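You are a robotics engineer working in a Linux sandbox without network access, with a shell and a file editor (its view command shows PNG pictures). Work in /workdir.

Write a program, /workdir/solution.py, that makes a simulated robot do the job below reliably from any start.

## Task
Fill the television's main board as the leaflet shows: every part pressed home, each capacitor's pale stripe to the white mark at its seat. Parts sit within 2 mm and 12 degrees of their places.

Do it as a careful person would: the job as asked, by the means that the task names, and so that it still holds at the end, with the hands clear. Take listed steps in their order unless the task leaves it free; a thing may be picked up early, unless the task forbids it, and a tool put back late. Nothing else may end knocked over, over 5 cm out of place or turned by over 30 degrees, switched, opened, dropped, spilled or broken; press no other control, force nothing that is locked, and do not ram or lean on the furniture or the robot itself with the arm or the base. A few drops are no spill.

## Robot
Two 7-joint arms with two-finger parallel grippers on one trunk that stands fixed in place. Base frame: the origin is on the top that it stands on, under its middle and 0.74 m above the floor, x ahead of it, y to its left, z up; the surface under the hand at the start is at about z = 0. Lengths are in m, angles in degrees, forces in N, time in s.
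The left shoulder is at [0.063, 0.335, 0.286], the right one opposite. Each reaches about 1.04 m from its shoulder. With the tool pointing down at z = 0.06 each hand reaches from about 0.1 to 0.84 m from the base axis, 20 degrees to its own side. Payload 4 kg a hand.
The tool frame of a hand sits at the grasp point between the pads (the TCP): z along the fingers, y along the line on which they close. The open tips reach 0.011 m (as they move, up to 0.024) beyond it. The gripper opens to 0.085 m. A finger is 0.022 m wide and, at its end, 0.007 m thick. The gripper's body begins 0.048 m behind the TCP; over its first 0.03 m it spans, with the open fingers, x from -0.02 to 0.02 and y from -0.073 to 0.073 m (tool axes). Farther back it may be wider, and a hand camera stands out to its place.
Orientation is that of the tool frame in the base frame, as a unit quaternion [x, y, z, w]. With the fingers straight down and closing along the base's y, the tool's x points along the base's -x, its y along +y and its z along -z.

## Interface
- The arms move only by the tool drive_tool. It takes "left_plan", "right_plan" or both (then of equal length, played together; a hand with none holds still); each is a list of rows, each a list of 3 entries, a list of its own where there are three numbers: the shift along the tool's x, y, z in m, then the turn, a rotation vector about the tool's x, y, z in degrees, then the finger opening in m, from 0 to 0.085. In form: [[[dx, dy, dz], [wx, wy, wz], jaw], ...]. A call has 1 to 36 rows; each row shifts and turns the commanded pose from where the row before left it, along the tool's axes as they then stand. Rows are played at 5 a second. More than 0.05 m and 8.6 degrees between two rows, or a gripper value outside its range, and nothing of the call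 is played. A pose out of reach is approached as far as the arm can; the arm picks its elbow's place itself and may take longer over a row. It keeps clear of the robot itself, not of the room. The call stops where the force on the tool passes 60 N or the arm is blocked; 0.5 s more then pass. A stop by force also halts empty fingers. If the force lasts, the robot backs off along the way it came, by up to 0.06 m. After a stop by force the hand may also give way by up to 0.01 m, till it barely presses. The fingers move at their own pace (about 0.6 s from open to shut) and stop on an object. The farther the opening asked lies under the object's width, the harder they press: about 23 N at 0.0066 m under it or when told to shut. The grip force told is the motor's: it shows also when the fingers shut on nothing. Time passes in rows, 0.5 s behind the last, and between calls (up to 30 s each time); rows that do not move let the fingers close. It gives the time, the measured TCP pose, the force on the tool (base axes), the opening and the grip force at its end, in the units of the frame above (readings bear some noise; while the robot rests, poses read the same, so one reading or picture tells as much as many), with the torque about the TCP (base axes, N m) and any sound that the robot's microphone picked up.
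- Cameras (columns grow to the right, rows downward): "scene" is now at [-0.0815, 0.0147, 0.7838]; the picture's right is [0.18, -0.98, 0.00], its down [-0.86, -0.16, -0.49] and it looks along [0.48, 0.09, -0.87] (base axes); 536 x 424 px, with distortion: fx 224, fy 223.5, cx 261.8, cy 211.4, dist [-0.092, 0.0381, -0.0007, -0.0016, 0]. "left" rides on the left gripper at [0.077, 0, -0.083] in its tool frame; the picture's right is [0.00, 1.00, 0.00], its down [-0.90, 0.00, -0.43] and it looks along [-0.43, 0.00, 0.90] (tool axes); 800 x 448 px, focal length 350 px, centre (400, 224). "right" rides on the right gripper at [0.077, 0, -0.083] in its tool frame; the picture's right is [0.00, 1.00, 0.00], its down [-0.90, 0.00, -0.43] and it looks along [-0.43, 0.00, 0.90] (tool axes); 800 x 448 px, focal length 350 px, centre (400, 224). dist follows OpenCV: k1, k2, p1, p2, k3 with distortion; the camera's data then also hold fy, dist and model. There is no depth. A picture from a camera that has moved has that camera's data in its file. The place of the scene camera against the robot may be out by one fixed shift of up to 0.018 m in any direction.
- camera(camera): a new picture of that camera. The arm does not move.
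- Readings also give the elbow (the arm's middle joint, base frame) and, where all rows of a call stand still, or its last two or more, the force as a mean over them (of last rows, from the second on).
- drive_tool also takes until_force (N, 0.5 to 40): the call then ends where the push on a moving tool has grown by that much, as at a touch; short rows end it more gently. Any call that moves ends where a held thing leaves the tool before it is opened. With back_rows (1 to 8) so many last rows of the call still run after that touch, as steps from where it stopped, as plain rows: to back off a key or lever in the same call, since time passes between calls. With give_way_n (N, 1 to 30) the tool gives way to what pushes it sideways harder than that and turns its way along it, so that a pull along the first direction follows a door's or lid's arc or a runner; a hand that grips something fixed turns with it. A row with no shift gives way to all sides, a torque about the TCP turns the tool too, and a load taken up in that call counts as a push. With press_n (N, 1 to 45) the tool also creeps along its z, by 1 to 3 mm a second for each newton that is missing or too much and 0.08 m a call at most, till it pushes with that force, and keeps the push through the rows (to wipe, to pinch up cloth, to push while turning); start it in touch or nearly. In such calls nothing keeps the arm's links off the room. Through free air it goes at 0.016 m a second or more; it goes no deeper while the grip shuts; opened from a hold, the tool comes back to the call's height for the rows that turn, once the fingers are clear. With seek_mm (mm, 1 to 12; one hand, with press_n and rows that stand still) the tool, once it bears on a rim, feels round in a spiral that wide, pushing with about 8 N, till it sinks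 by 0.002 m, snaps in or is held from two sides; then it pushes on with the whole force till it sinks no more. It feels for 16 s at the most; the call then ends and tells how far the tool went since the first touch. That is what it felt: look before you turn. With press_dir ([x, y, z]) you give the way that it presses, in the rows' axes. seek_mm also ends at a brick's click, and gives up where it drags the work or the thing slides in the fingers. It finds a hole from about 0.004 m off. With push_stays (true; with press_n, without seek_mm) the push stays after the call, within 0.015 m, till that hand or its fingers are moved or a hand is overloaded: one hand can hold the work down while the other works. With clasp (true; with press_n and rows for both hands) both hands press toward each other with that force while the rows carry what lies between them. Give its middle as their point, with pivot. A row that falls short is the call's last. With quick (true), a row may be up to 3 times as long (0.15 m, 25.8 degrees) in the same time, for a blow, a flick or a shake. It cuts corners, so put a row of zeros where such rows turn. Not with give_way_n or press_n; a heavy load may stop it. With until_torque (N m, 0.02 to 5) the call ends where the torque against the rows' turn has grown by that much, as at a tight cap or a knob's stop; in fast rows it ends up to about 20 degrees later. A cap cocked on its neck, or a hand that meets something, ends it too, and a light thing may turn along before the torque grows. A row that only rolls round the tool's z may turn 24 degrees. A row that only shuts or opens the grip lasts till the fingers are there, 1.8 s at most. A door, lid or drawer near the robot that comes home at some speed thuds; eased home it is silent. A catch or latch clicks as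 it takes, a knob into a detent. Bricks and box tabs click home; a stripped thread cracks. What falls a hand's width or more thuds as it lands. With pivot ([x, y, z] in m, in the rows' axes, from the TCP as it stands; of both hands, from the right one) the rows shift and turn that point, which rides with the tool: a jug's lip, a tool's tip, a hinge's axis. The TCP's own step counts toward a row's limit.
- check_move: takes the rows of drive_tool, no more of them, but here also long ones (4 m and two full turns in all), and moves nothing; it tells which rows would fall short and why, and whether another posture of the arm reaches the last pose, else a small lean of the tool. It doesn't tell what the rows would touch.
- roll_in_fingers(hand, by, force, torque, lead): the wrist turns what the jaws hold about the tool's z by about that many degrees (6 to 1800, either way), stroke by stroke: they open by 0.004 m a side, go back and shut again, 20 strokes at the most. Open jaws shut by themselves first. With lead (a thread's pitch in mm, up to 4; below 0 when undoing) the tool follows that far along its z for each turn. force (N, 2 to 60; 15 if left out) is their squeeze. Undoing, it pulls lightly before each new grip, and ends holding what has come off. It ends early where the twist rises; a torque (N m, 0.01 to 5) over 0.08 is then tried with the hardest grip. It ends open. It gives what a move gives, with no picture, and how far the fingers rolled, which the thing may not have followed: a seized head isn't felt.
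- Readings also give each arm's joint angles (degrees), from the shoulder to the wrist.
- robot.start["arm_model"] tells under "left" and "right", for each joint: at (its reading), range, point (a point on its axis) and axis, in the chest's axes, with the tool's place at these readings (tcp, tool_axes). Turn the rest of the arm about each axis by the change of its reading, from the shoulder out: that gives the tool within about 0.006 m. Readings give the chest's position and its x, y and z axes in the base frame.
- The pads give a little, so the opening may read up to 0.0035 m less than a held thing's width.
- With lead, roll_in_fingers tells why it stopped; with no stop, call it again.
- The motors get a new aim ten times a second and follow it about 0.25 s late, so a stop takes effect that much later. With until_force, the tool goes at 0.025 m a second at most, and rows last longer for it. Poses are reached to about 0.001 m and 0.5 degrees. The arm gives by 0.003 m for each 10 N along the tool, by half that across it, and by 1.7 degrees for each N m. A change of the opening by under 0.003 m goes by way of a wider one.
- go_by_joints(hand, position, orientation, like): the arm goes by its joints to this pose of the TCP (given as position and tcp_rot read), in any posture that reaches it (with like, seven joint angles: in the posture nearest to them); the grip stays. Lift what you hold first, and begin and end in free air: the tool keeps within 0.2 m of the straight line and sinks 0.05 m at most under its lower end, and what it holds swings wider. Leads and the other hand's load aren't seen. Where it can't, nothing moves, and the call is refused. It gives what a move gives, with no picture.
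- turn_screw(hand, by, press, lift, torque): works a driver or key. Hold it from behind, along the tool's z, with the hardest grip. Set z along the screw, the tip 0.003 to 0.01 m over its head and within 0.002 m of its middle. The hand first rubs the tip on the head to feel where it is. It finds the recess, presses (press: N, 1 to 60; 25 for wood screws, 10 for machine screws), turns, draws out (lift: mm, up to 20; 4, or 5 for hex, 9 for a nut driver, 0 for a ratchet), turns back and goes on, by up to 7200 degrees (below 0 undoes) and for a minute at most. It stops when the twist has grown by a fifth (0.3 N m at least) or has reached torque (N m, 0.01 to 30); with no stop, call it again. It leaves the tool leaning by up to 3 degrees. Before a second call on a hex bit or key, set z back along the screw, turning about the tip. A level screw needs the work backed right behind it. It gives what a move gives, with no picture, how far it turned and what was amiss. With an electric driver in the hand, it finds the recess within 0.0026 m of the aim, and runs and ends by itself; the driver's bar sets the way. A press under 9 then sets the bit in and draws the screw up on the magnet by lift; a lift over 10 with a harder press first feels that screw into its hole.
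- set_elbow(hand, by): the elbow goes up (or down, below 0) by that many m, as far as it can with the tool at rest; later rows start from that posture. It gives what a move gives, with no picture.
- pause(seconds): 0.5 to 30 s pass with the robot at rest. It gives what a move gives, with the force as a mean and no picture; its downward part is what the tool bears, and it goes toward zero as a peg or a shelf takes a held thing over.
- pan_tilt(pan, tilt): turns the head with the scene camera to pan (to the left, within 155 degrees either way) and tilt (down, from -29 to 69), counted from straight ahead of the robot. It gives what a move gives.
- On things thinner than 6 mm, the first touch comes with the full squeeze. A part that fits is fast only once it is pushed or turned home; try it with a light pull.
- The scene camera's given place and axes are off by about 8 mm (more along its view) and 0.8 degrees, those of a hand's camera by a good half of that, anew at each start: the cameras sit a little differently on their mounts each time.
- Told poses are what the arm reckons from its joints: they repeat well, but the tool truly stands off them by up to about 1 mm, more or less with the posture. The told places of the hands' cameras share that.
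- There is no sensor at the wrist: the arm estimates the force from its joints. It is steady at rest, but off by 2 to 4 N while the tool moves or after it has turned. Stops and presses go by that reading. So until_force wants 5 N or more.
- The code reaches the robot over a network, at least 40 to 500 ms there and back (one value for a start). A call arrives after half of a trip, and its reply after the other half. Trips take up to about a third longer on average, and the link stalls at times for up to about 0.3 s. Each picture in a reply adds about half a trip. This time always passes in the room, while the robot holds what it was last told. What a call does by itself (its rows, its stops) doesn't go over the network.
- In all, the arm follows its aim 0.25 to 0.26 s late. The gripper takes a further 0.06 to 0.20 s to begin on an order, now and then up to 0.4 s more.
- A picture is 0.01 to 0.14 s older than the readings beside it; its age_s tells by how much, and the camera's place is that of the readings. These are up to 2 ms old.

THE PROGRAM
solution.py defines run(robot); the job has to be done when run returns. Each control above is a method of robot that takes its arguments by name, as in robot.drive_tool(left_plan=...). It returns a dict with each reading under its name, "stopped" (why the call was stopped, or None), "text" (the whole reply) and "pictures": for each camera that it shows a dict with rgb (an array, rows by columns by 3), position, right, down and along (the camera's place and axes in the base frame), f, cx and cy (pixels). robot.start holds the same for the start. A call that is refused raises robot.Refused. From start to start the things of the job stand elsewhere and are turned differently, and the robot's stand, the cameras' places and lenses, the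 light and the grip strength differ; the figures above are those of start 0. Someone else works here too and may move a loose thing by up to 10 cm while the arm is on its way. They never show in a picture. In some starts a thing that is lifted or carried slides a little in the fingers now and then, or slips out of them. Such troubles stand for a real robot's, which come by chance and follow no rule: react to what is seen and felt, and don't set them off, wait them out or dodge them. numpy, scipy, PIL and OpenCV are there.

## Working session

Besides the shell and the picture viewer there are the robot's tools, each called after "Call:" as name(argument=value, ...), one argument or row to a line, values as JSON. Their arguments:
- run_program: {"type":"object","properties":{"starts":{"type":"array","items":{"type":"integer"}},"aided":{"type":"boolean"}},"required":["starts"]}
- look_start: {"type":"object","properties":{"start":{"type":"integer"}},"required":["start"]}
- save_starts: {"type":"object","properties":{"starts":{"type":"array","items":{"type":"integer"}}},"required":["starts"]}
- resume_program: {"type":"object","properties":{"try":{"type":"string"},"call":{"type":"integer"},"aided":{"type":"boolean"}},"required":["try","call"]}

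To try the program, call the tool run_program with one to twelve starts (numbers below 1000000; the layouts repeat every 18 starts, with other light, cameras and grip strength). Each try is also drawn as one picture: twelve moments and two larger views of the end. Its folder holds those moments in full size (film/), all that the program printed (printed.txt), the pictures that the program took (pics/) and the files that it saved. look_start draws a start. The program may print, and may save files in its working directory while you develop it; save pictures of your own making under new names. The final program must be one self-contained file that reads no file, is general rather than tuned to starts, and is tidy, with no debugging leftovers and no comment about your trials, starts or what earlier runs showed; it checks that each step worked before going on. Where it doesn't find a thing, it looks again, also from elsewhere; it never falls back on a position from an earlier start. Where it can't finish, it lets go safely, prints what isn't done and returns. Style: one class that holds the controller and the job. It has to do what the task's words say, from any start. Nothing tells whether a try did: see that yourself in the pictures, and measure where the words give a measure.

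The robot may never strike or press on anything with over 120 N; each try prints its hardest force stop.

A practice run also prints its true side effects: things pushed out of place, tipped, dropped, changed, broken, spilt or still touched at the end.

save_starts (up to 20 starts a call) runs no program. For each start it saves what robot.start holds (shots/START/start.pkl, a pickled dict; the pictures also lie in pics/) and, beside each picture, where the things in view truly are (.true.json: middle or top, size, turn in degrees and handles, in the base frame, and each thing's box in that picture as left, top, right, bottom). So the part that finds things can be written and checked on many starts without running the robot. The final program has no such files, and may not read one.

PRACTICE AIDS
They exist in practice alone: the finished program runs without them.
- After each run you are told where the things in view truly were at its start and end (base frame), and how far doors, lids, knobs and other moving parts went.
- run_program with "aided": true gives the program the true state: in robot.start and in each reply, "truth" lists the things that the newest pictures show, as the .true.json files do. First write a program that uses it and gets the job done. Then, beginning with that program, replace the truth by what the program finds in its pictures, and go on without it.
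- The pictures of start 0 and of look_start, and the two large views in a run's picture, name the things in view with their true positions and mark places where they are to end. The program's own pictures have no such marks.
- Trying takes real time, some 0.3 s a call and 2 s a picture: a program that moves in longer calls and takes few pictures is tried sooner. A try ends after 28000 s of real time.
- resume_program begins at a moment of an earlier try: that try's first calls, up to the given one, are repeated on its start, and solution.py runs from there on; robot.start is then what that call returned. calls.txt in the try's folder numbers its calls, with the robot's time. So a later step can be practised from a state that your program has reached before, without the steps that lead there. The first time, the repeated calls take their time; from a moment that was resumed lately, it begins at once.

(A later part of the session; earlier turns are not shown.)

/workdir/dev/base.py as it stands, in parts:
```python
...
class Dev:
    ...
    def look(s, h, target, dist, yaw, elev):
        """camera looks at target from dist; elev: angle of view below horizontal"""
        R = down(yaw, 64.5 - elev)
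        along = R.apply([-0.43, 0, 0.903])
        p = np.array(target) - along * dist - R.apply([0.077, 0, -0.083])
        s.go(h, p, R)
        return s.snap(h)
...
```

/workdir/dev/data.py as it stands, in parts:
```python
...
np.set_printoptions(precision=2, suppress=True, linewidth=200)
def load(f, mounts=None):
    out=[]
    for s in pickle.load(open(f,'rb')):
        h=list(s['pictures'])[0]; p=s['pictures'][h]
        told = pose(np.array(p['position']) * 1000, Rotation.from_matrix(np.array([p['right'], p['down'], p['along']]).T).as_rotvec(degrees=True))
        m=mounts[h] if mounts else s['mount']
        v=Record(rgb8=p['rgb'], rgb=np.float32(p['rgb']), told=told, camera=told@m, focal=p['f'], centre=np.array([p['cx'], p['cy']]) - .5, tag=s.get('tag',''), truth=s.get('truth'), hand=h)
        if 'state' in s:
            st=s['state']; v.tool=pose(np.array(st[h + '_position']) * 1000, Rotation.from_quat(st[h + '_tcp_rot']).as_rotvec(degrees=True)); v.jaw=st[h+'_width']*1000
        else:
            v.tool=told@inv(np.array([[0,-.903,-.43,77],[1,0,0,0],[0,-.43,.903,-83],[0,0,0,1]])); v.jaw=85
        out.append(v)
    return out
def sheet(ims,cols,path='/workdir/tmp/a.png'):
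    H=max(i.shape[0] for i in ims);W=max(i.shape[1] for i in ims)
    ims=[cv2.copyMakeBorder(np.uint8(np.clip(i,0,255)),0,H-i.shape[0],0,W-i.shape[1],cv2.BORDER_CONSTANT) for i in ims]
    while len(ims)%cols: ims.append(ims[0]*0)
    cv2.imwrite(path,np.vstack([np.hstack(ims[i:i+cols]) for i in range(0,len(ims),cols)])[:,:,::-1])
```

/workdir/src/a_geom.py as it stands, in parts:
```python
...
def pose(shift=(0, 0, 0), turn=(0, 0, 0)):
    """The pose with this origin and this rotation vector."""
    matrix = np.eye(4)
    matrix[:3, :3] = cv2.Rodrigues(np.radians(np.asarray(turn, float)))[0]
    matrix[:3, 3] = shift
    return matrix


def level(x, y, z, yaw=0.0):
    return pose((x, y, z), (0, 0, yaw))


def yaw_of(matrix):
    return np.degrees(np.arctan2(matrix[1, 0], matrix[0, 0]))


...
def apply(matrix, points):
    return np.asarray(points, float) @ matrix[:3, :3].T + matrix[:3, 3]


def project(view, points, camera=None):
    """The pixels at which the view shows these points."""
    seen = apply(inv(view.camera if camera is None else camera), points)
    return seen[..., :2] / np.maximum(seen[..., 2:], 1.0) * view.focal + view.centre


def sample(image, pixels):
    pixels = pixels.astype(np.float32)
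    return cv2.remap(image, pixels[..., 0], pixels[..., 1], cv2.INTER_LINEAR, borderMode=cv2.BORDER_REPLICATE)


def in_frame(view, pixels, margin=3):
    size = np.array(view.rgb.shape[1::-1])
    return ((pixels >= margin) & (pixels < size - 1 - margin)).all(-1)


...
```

View /workdir/tmp/a.png

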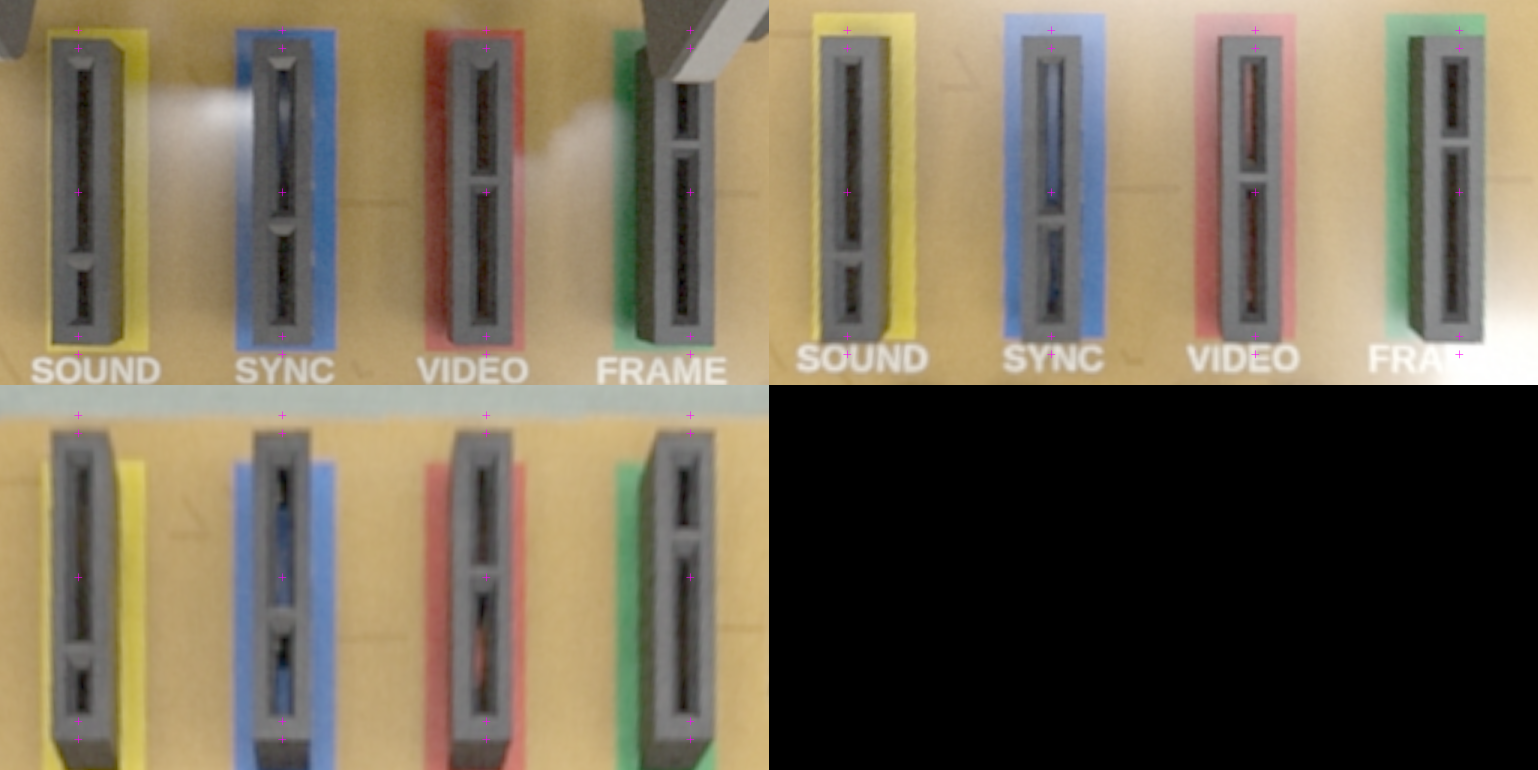

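```bash
cd /workdir; cat > src/b_model.py <<'EOF'

# ---------------------------------------------------------------- the things of the job

def block(x, y, z, colour=None, fillet=0.0, drum=False):
    """A box or an upright drum; x, y and z are spans, or lengths that are centred on the origin."""
    low, high = np.array([(-span / 2, span / 2) if np.isscalar(span) else span for span in (x, y, z)], float).T
    return Record(low=low, high=high, colour=colour, fillet=fillet, drum=drum)


def drum(diameter, z, colour=None, fillet=0.0, at=(0, 0)):
    return block(*[(c - diameter / 2, c + diameter / 2) for c in at], z, colour, fillet, drum=True)


def kind(name, solids, across, depth, pins=5.0, lines=()):
    """A kind of part. Its origin is the middle of the face that it sits on, and its axes are the board's.

    The fingers close on the first solid along the axis `across` and reach `depth` down from its top.
    """
    body = solids[0]
    return Record(name=name, solids=solids, across=across, pins=pins, lines=lines, tips=body.high[2] - depth,
                  width=(body.high - body.low)[across], height=max(solid.high[2] for solid in solids))


def capacitor(name, diameter, height, colour):
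    stripe = [(180 + side * 35, diameter / 2, (2, height - 2)) for side in (-1, 1)]
    solids = [drum(diameter, (0, height), colour, 1.0), drum(0.63 * diameter, (height, height + 0.2), "pale")]
    return kind(name, solids, 1, 22, lines=stripe)


def card(colour):
    solids = [block(12, 48, (31, 45), colour, 1.5), block(1.6, 44, (3, 31), "green"), block(5, 46, (0, 3), colour)]
    return kind(colour + " signal card", solids, 0, 16, pins=7.0)


FUSE = kind("fuse carrier", [block(11, 27, (0, 14), "pale", 1.0), block(4.4, 21, (14, 18), "metal", 1.0)], 0, 11)
COIL = kind("coil can", [block(14, 14, (0, 22), "metal", 0.5), drum(6.4, (22, 22.5), "pink")], 0, 18)
RELAY = kind("relay", [block(21, 16, (0, 23), "orange", 1.0)], 1, 19)
DELAY = kind("delay line", [block(37, 9, (0, 29), "teal", 1.0)], 1, 22)
SHORT = capacitor("short capacitor", 22, 30.5, "navy")
TALL = capacitor("tall capacitor", 25, 40.5, "black")
SINK = kind("heat sink", [block(34, (-4, 10), (0, 40), "metal"), block(14, (-9, -4), (10, 30), "black")], 0, 22)
TUNER = kind("tuner can", [block(58, 16, (0, 44), "metal", 0.5), drum(10, (44, 52), "metal", 0.5, (-19, 0))], 1, 22)
LINE = kind("line transformer", [block(38, 34, (0, 50), "black", 4.0), block((-31, -19), 10, (4, 46), "black", 0.5),
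                                 block((19, 29), 22, (4, 40), "black", 1.0), drum(12, (58, 66), "red", 1.5, (-8, 5))], 1, 24)
EOF
cat > src/d_parts.py <<'EOF'

# ---------------------------------------------------------------- seeing the parts

STRETCH = np.linspace(-0.42, 0.42, 6)


def stretches(start, end, length):
    """Samples of a span, cut into stretches of about this length."""
    count = max(1, round(abs(end - start) / length))
    return start + (np.arange(count)[:, None] + 0.5 + STRETCH) * (end - start) / count


def creases(solid):
    """Stretches of a solid's edges: points on the fillet's axis, and the normals of the two faces that meet there."""
    middle, half, axes = (solid.low + solid.high) / 2, (solid.high - solid.low) / 2 - solid.fillet, np.eye(3)
    flat = half[2] < 0.3
    if solid.drum:
        angle = stretches(0, 2 * np.pi, min(0.8, 7 / half[0]))
        outward = np.stack([np.cos(angle), np.sin(angle), 0 * angle], -1)
        found = [(middle + outward * half[0] + side * axes[2] * half[2], outward, side * axes[2])
                 for side in ((1,) if flat else (1, -1))]
    else:
        found = [(middle + (a + b) * half + stretches(0.5 - half[i], half[i] - 0.5, 8)[..., None] * axes[i], a, b)
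                 for i in range(3) if half[i] > 1.1
                 for a in (axes[i - 1], -axes[i - 1]) for b in (axes[i - 2], -axes[i - 2])
                 if not (flat and (a + b)[2] < 0)]
    return np.concatenate([np.broadcast_arrays(*edge) for edge in found], 1)


def unit(vectors):
    return vectors / np.maximum(norm(vectors, axis=-1, keepdims=True), 1e-9)


def dot(a, b):
    return (a * b).sum(-1, keepdims=True)


def outline(shape, eye):
    """Stretches of the edges that face an eye at this place in the shape's frame, as points and tangents."""
    points, tangents, lines = [], [], [(np.radians(angle), radius, z, (0, 0)) for angle, radius, z in shape.lines
                                      if eye[:2] @ [np.cos(np.radians(angle)), np.sin(np.radians(angle))] > 2 * radius]
    for solid in shape.solids:
        axis, a, b = creases(solid)
        sight, tangent = unit(eye - axis), np.cross(a, b)
        faces = (dot(a, sight) > 0) * 1 + (dot(b, sight) > 0)
        rim = unit(np.cross(tangent, sight))
        bulge = np.where(faces == 2, unit(a + b), rim * np.sign(dot(rim, a + b)))
        facing = (faces > 0).all((1, 2))
        points.append((axis + solid.fillet * bulge)[facing])
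        tangents.append(tangent[facing])
        middle, radius = (solid.low + solid.high)[:2] / 2, (solid.high - solid.low)[0] / 2
        away, z = complex(*(eye[:2] - middle)), (solid.low[2] + solid.fillet, solid.high[2] - solid.fillet)
        if solid.drum and abs(away) > radius and z[1] - z[0] > 3:
            lines += [(np.angle(away) + side * np.arccos(radius / abs(away)), radius, z, middle) for side in (-1, 1)]
    for angle, radius, z, (x, y) in lines:
        line = stretches(*z, 8)[..., None] * [0, 0, 1] + [x + radius * np.cos(angle), y + radius * np.sin(angle), 0]
        points.append(line)
        tangents.append(0 * line + [0, 0, 1])
    return np.concatenate(points), np.concatenate(tangents)


def entry(solid, start, way, inset=0.0):
    """How far along each ray it enters the solid, in lengths of way; infinite where it misses."""
    way = np.where(abs(way) < 1e-9, 1e-9, way)
    middle, half = (solid.low + solid.high) / 2, np.maximum((solid.high - solid.low) / 2 - inset, 0)
    start = start - middle
    first, last = -start / way - abs(half / way), -start / way + abs(half / way)
    first, last = first.max(-1), last.min(-1)
    if solid.drum:
        square = (way[..., :2] ** 2).sum(-1)
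        nearest = -(start * way)[..., :2].sum(-1) / square
        chord = np.sqrt(np.maximum(nearest ** 2 + (half[0] ** 2 - (start[..., :2] ** 2).sum(-1)) / square, 0))
        first, last = np.maximum(first, nearest - chord), np.minimum(last, nearest + chord)
    return np.where((first < last) & (last > 0), first, np.inf)


def hidden(view, points, things):
    """Which of the points lie behind one of the things, each given as its pose and its solids."""
    covered = np.zeros(points.shape[:-1], bool)
    for place, solids in things:
        eye = apply(inv(place), view.camera[:3, 3])
        way = apply(inv(place), points) - eye
        for solid in solids:
            covered |= entry(solid, eye, way, 0.1 + 0.32 * solid.fillet) < 1
    return covered


def tip_reach(jaw):
    """How far the finger tips stand beyond the TCP at this opening."""
    return np.sqrt(57.2 ** 2 - (jaw / 2 - 5.2) ** 2) - 33.0


def finger_solids(jaw):
    tip = tip_reach(jaw)
    return [block(width, sorted((side * (jaw / 2 + inner), side * (jaw / 2 + outer))), (tip - back, tip - front))
            for side in (-1, 1)
            for width, inner, outer, back, front in ((22, 0.5, 7, 40, 0), (22, 3, 22, 60, 18), (34, 3, 36, 100, 36))]


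def edge_profiles(view, shape, place, things, reach):
    """How sharply the picture changes across each stretch of the outline, at offsets up to reach (pixels)."""
    points, tangents = outline(shape, apply(inv(place), view.camera[:3, 3]))
    points, tangents = apply(place, points), tangents @ place[:3, :3].T
    pixels = project(view, points)
    along = project(view, points + tangents) - pixels
    shown = in_frame(view, pixels) & ~hidden(view, points, [(place, shape.solids), *view.fingers, *things])
    keep = (shown.sum(1) >= 4) & (norm(pixels[:, 0] - pixels[:, -1], axis=-1) > 2.5)
    points, pixels, shown = points[keep], pixels[keep], shown[keep]
    normals = unit(along[keep][..., ::-1] * [-1, 1])
    offsets = np.arange(-round(4 * reach), round(4 * reach) + 1) / 4
    if not keep.any():
        return Record(points=points[:, 0], normals=normals[:, 0], offsets=offsets, strength=np.zeros((0, len(offsets))))
    wide = np.arange(offsets[0] - 0.75, offsets[-1] + 0.8, 0.25)
    taps = pixels[:, :, None] + wide[:, None] * normals[:, :, None]
    tones = sample(view.tone, taps.reshape(-1, len(wide), 2)).reshape(*taps.shape[:3], 3)
    tones = (tones * shown[..., None, None]).sum(1) / shown.sum(1)[:, None, None]
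    step = norm(tones[:, 6:] - tones[:, :-6], axis=-1)
    return Record(points=points.mean(1), normals=unit(normals.mean(1)), offsets=offsets, strength=step / (step + 0.15))


def tone_of(rgb):
    """The picture as log brightness and two colour differences, in which a step counts alike in light and shade."""
    logs = np.log(cv2.GaussianBlur(rgb, (0, 0), 0.6) + 20)
    return logs @ np.float32([[1 / 3, 1.2, 0.6], [1 / 3, -1.2, 0.6], [1 / 3, 0, -1.2]])


def fit_shape(views, shape, place, reach, things=(), about=None, rounds=3):
    """The pose near place at which the shape's edges lie best on those of the views, and how well they do.

    reach gives, for three shifts and three turns in the frame `about` (by default the shape's own), how far to look.
    """
    about = place if about is None else about
    reach = np.array(reach, float)
    free = np.flatnonzero(reach)
    count = {1: 41, 2: 31, 3: 17, 4: 9}.get(len(free), 5)
    lattice = np.stack(np.meshgrid(*[np.linspace(-1, 1, count)] * len(free)), -1).reshape(-1, len(free))
    change, span, quality = np.zeros(6), 1.0, 0.0

    def moved(c):
        return about @ pose(c[:3], c[3:]) @ inv(about)

    for _ in range(rounds):
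        trials, total, number = lattice * reach[free] * span, 0, 0
        for view in views:
            scale = view.focal / norm(place[:3, 3] - view.camera[:3, 3])
            edges = edge_profiles(view, shape, moved(change) @ place, things,
                                  span * scale * (norm(reach[:3]) + 0.6 * norm(reach[3:])) + 1)
            rates = [dot(project(view, apply(moved(step), edges.points)) - project(view, edges.points), edges.normals)
                     for step in np.eye(6)[free]]
            columns = (trials @ np.hstack(rates).T - edges.offsets[0]) * 4
            if len(edges.points):
                taps = np.stack(np.broadcast_arrays(columns, np.arange(len(edges.points))), -1)
                total, number = total + sample(np.float32(edges.strength), taps).sum(1), number + len(edges.points)
        if not number:
            return place, 0.0
        scores = total / number
        best = np.argmax(scores - 0.02 * (((change[free] + trials) / reach[free]) ** 2).sum(1))
        change[free] += trials[best]
        span, quality = span * max(0.25, 2.4 / (count - 1)), scores[best]
    return moved(change) @ place, quality

EOF
python3 - <<'EOF'
s=open('/workdir/dev/data.py').read()
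s=s.replace("rgb8=p['rgb'], rgb=np.float32(p['rgb']), ","rgb8=p['rgb'], ").replace("v=Record(","v=View(")
s=s.replace("        out.append(v)","        v.fingers=[(v.tool,finger_solids(v.jaw))]\n        out.append(v)")
s=s.replace("def load(","""import functools
class View:
    def __init__(s,**k): s.__dict__.update(k)
    @property
    @functools.lru_cache(24)
    def rgb(s): return np.float32(s.rgb8)
    @property
    @functools.lru_cache(24)
    def tone(s): return tone_of(s.rgb)
def overlay(v,shape,place,size=300,things=(),half=None):
    P,_=outline(shape,apply(inv(place),v.camera[:3,3]));P=apply(place,P).reshape(-1,3)
    U=project(v,P);c=(U.min(0)+U.max(0))/2;h=half or np.ptp(U,axis=0).max()/2+6
    U=U[~hidden(v,P,[(place,shape.solids),*v.fingers,*things])]
    k=size/2/h
    im=cv2.warpAffine(v.rgb8,np.array([[k,0,size/2-k*c[0]],[0,k,size/2-k*c[1]]]),(size,size),flags=cv2.INTER_CUBIC)
    im=np.uint8((im/255)**.7*255)
    for u in (U-c)*k+size/2: cv2.circle(im,tuple(np.int32(u*16)),10,(255,0,255),-1,cv2.LINE_AA,4)
    return im
def load(""")
open('/workdir/dev/data.py','w').write(s)
EOF
cat > tmp/t5.py <<'EOF'
exec(open('dev/data.py').read())
Bv,m,k,H,e=pickle.load(open('tmp/ba.pkl','rb'))
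V=load('runs/004_start5/shots.pkl',{'left':pose(m[0,:3],m[0,3:]),'right':pose(m[1,:3],m[1,3:])})
for v in V:
    a=int(v.hand=='right'); v.focal=350.4+k[a,0];v.centre=v.centre+k[a,1:3]
S=[level(569.99,335.73,11.7,-135.06),level(181.89,-69.33,11.7,-135.52)]
IDS=[[13,14,15,16,17,18,19],[27,28,29,30,31,32]]
JOB=[(FUSE,1,(-1,-1)),(COIL,0,(0,0)),(RELAY,1,(0,-1)),(DELAY,0,(-1,-1)),(SHORT,1,(-1,0)),(TALL,1,(0,0)),(card('yellow'),0,(1,1)),(TUNER,0,(0,-1)),(SINK,0,(-1,1)),(LINE,1,(1,1))]
if __name__=='__main__':
  ims=[]
  for K,st,c in JOB:
    P=S[st]@pose((c[0]*66,c[1]*68,0));t=time.time()
    Q,q=fit_shape([V[i] for i in IDS[st]],K,P,(2,2,0,0,0,3))
    print(K.name,(inv(P)@Q)[:3,3],yaw_of(inv(P)@Q),q,time.time()-t)
    ims+=[overlay(V[i],K,Q,240) for i in ([14,16,18,19],[27,28,30,31] if K is not LINE else [27,30,31,32])[st]]
  sheet(ims,8)
EOF
python3 tmp/t5.py
```

```text
fuse carrier [0.12 0.25 0.  ] 1.3377271494758274e-15 0.47904778 0.10141539573669434
coil can [0. 0. 0.] 0.3984374999999941 0.5445037 0.13263177871704102
relay [0.   0.25 0.  ] -0.37499999999999484 0.6387292 0.04899191856384277
delay line [0.06 0.25 0.  ] -0.09374999999999546 0.5731557 0.05013465881347656
short capacitor [ 0.25 -0.25  0.  ] 0.07031250000000482 0.58230484 0.053643226623535156
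tall capacitor [-0.06 -0.06  0.  ] -0.37499999999999484 0.5502004 0.06271004676818848
yellow signal card [-0.44 -0.75  0.  ] 0.18750000000000425 0.6145809 0.09554696083068848
tuner can [-0.25  0.25  0.  ] 4.773363623023734e-16 0.32436723 0.09837031364440918
heat sink [0.03 1.13 0.  ] 0.37499999999999245 0.36833385 0.09391927719116211
line transformer [0.7 0.  0. ] -0.18749999999999803 0.44774064 0.13010239601135254
```

View /workdir/tmp/a.png

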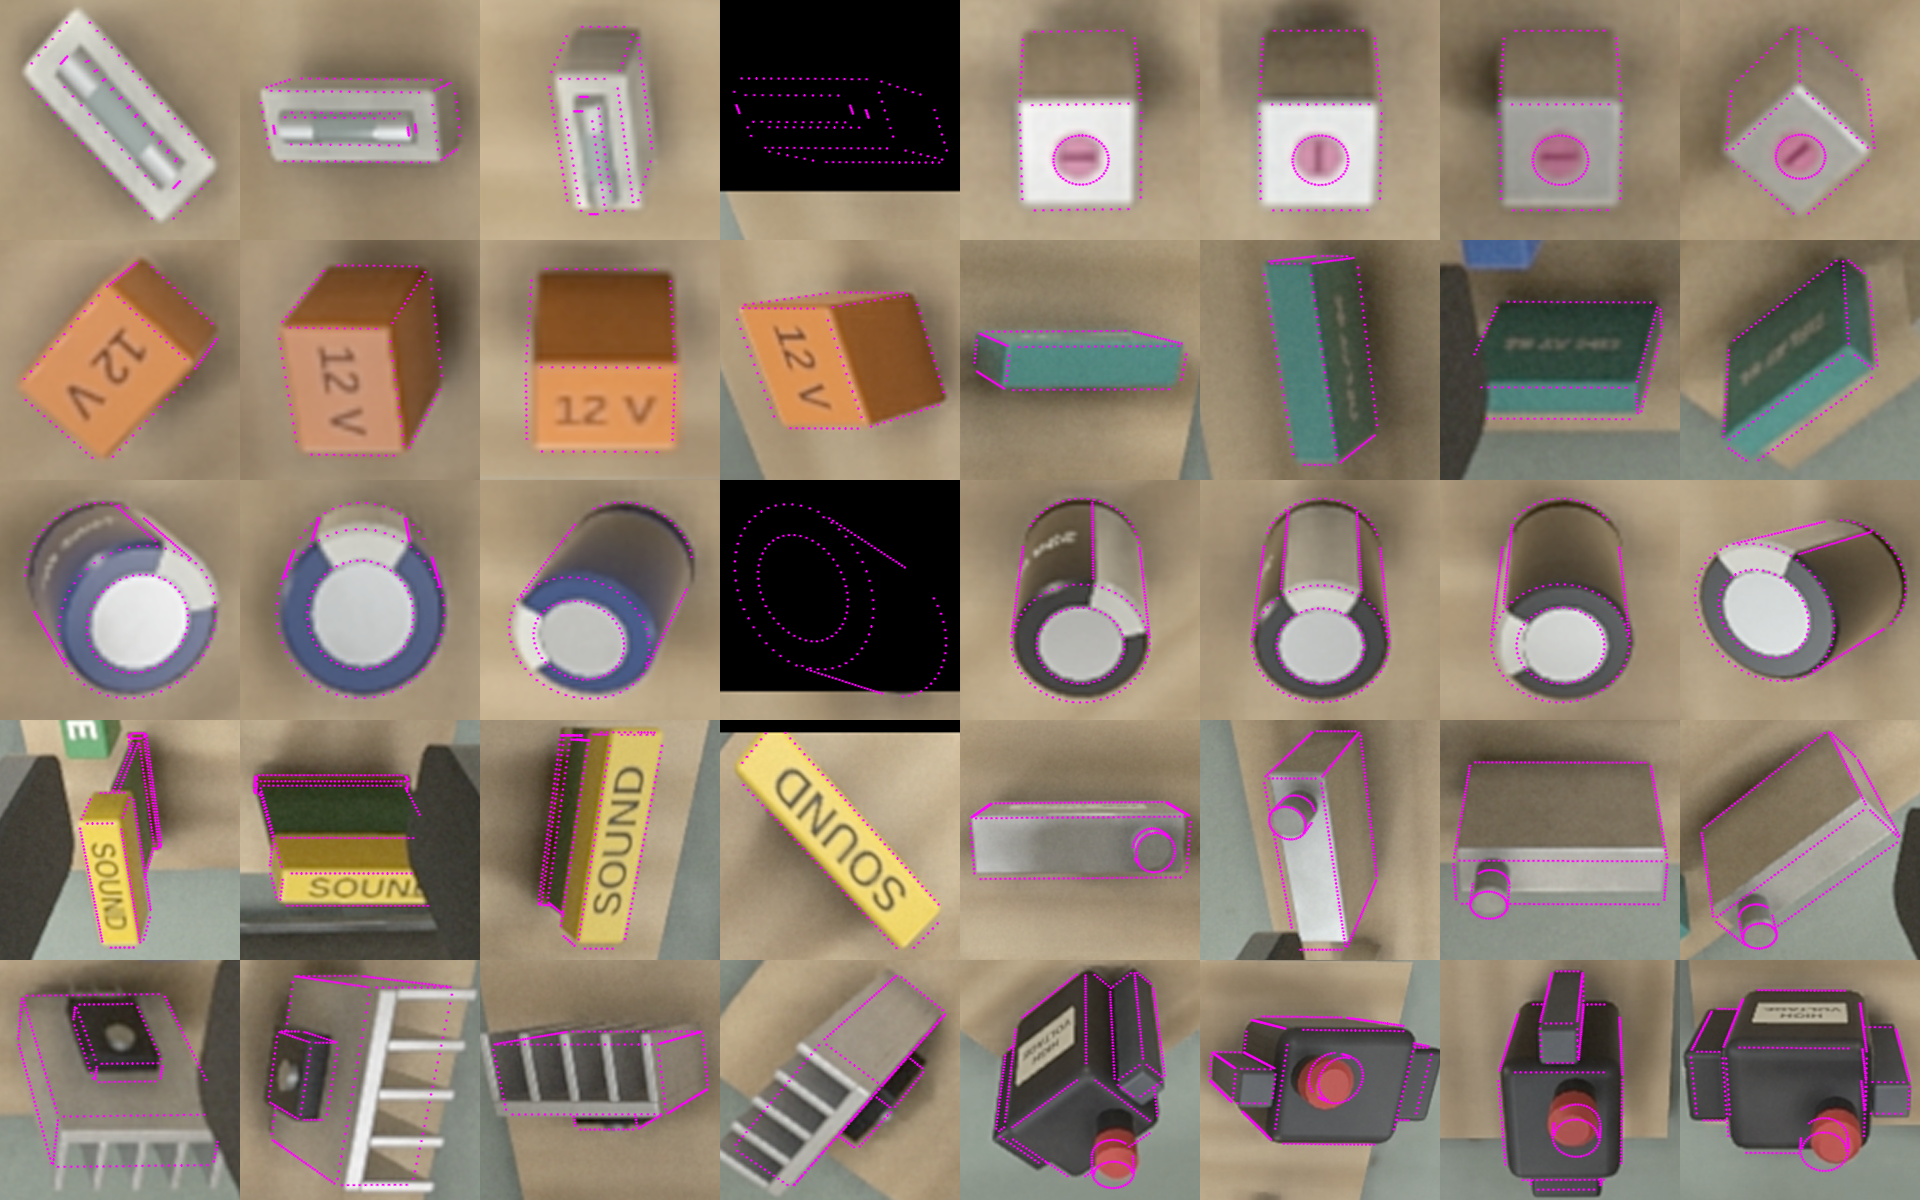

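```bash
cd /workdir && ls -la . src dev tmp runs && cat src/a_geom.py src/b_model.py
```

```text
.:
total 52
drwxr-xr-x  9 agent agent  4096 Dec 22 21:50 .
drwxr-xr-x 22 root  root   4096 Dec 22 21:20 ..
drwxr-xr-x  2 agent agent  4096 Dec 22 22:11 dev
drwxr-xr-x  2 agent agent  4096 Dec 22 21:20 pics
drwxr-xr-x  9 agent agent  4096 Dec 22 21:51 runs
drwxr-xr-x 20 agent agent  4096 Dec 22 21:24 shots
-rw-r--r--  1 agent agent 13000 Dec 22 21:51 solution.py
drwxr-xr-x  2 agent agent  4096 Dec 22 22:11 src
drwxr-xr-x  3 agent agent  4096 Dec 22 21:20 start0
drwxr-xr-x  2 agent agent  4096 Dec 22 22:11 tmp

dev:
total 40
drwxr-xr-x 2 agent agent 4096 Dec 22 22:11 .
drwxr-xr-x 9 agent agent 4096 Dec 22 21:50 ..
-rw-r--r-- 1 agent agent 3386 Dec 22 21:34 ba.py
-rw-r--r-- 1 agent agent 2134 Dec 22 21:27 base.py
-rw-r--r-- 1 agent agent 2300 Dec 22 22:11 data.py
-rw-r--r-- 1 agent agent 7025 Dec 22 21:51 exp1.py
-rw-r--r-- 1 agent agent 1110 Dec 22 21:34 geo.py
-rw-r--r-- 1 agent agent  629 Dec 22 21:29 mont.py
-rw-r--r-- 1 agent agent  800 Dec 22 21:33 shotmont.py

runs:
total 36
drwxr-xr-x 9 agent agent 4096 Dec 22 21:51 .
drwxr-xr-x 9 agent agent 4096 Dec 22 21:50 ..
drwxr-xr-x 3 agent agent 4096 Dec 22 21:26 002_start8
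drwxr-xr-x 4 agent agent 4096 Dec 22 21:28 003_start8
drwxr-xr-x 4 agent agent 4096 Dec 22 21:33 004_start5
drwxr-xr-x 4 agent agent 4096 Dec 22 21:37 005_start9
drwxr-xr-x 4 agent agent 4096 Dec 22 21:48 006_start9
drwxr-xr-x 4 agent agent 4096 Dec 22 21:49 007_start9
drwxr-xr-x 4 agent agent 4096 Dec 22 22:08 008_start5

src:
total 32
drwxr-xr-x 2 agent agent 4096 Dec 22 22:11 .
drwxr-xr-x 9 agent agent 4096 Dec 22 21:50 ..
-rw-r--r-- 1 agent agent 2123 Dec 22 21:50 a_geom.py
-rw-r--r-- 1 agent agent 2553 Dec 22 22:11 b_model.py
-rw-r--r-- 1 agent agent 3852 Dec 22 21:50 c_board.py
-rw-r--r-- 1 agent agent 8364 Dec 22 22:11 d_parts.py

tmp:
total 11848
drwxr-xr-x 2 agent agent    4096 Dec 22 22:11 .
drwxr-xr-x 9 agent agent    4096 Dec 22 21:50 ..
-rw-r--r-- 1 agent agent 2549778 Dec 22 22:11 a.png
-rw-r--r-- 1 agent agent 3533524 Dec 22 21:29 b.png
-rw-r--r-- 1 agent agent    2542 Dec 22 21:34 ba.pkl
-rw-r--r-- 1 agent agent     421 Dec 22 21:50 holes.py
-rw-r--r-- 1 agent agent 2973694 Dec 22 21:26 scenes0.png
-rw-r--r-- 1 agent agent 3031668 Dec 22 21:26 scenes1.png
-rw-r--r-- 1 agent agent     716 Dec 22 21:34 t1.py
-rw-r--r-- 1 agent agent     937 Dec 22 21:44 t2.py
-rw-r--r-- 1 agent agent    1516 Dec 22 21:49 t3.py
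-rw-r--r-- 1 agent agent    1014 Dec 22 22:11 t4.py
-rw-r--r-- 1 agent agent     928 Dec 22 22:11 t5.py
"""Fills the television's main board in the order of the leaflet.

Lengths are in millimetres and angles in degrees; a pose is a 4 x 4 matrix.
"""
from types import SimpleNamespace as Record

import cv2
import numpy as np
from numpy.linalg import inv, norm
from scipy.optimize import least_squares
from scipy.spatial.transform import Rotation


# ---------------------------------------------------------------- poses and pictures

def pose(shift=(0, 0, 0), turn=(0, 0, 0)):
    """The pose with this origin and this rotation vector."""
    matrix = np.eye(4)
    matrix[:3, :3] = cv2.Rodrigues(np.radians(np.asarray(turn, float)))[0]
    matrix[:3, 3] = shift
    return matrix


def level(x, y, z, yaw=0.0):
    return pose((x, y, z), (0, 0, yaw))


def yaw_of(matrix):
    return np.degrees(np.arctan2(matrix[1, 0], matrix[0, 0]))


def turn_of(matrix):
    return Rotation.from_matrix(matrix[:3, :3]).as_rotvec(degrees=True)


def wrap(angle, period=360):
    return (angle + period / 2) % period - period / 2


def apply(matrix, points):
    return np.asarray(points, float) @ matrix[:3, :3].T + matrix[:3, 3]


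def project(view, points, camera=None):
    """The pixels at which the view shows these points."""
    seen = apply(inv(view.camera if camera is None else camera), points)
    return seen[..., :2] / np.maximum(seen[..., 2:], 1.0) * view.focal + view.centre


def sample(image, pixels):
    pixels = pixels.astype(np.float32)
    return cv2.remap(image, pixels[..., 0], pixels[..., 1], cv2.INTER_LINEAR, borderMode=cv2.BORDER_REPLICATE)


def in_frame(view, pixels, margin=3):
    size = np.array(view.rgb.shape[1::-1])
    return ((pixels >= margin) & (pixels < size - 1 - margin)).all(-1)


def grid(half_x, half_y, step):
    """Points of the plane z = 0 round the origin; rows go along y, columns along x."""
    x, y = (np.arange(-round(half / step), round(half / step) + 1) * step for half in (half_x, half_y))
    x, y = np.meshgrid(x, y)
    return np.stack([x, y, 0 * x], -1)


def peak_offset(before, peak, after):
    return 0.5 * (before - after) / np.minimum(before + after - 2 * peak, -1e-9)


# ---------------------------------------------------------------- the things of the job

def block(x, y, z, colour=None, fillet=0.0, drum=False):
    """A box or an upright drum; x, y and z are spans, or lengths that are centred on the origin."""
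    low, high = np.array([(-span / 2, span / 2) if np.isscalar(span) else span for span in (x, y, z)], float).T
    return Record(low=low, high=high, colour=colour, fillet=fillet, drum=drum)


def drum(diameter, z, colour=None, fillet=0.0, at=(0, 0)):
    return block(*[(c - diameter / 2, c + diameter / 2) for c in at], z, colour, fillet, drum=True)


def kind(name, solids, across, depth, pins=5.0, lines=()):
    """A kind of part. Its origin is the middle of the face that it sits on, and its axes are the board's.

    The fingers close on the first solid along the axis `across` and reach `depth` down from its top.
    """
    body = solids[0]
    return Record(name=name, solids=solids, across=across, pins=pins, lines=lines, tips=body.high[2] - depth,
                  width=(body.high - body.low)[across], height=max(solid.high[2] for solid in solids))


def capacitor(name, diameter, height, colour):
    stripe = [(180 + side * 35, diameter / 2, (2, height - 2)) for side in (-1, 1)]
    solids = [drum(diameter, (0, height), colour, 1.0), drum(0.63 * diameter, (height, height + 0.2), "pale")]
    return kind(name, solids, 1, 22, lines=stripe)


def card(colour):
    solids = [block(12, 48, (31, 45), colour, 1.5), block(1.6, 44, (3, 31), "green"), block(5, 46, (0, 3), colour)]
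    return kind(colour + " signal card", solids, 0, 16, pins=7.0)


FUSE = kind("fuse carrier", [block(11, 27, (0, 14), "pale", 1.0), block(4.4, 21, (14, 18), "metal", 1.0)], 0, 11)
COIL = kind("coil can", [block(14, 14, (0, 22), "metal", 0.5), drum(6.4, (22, 22.5), "pink")], 0, 18)
RELAY = kind("relay", [block(21, 16, (0, 23), "orange", 1.0)], 1, 19)
DELAY = kind("delay line", [block(37, 9, (0, 29), "teal", 1.0)], 1, 22)
SHORT = capacitor("short capacitor", 22, 30.5, "navy")
TALL = capacitor("tall capacitor", 25, 40.5, "black")
SINK = kind("heat sink", [block(34, (-4, 10), (0, 40), "metal"), block(14, (-9, -4), (10, 30), "black")], 0, 22)
TUNER = kind("tuner can", [block(58, 16, (0, 44), "metal", 0.5), drum(10, (44, 52), "metal", 0.5, (-19, 0))], 1, 22)
LINE = kind("line transformer", [block(38, 34, (0, 50), "black", 4.0), block((-31, -19), 10, (4, 46), "black", 0.5),
                                 block((19, 29), 22, (4, 40), "black", 1.0), drum(12, (58, 66), "red", 1.5, (-8, 5))], 1, 24)
```

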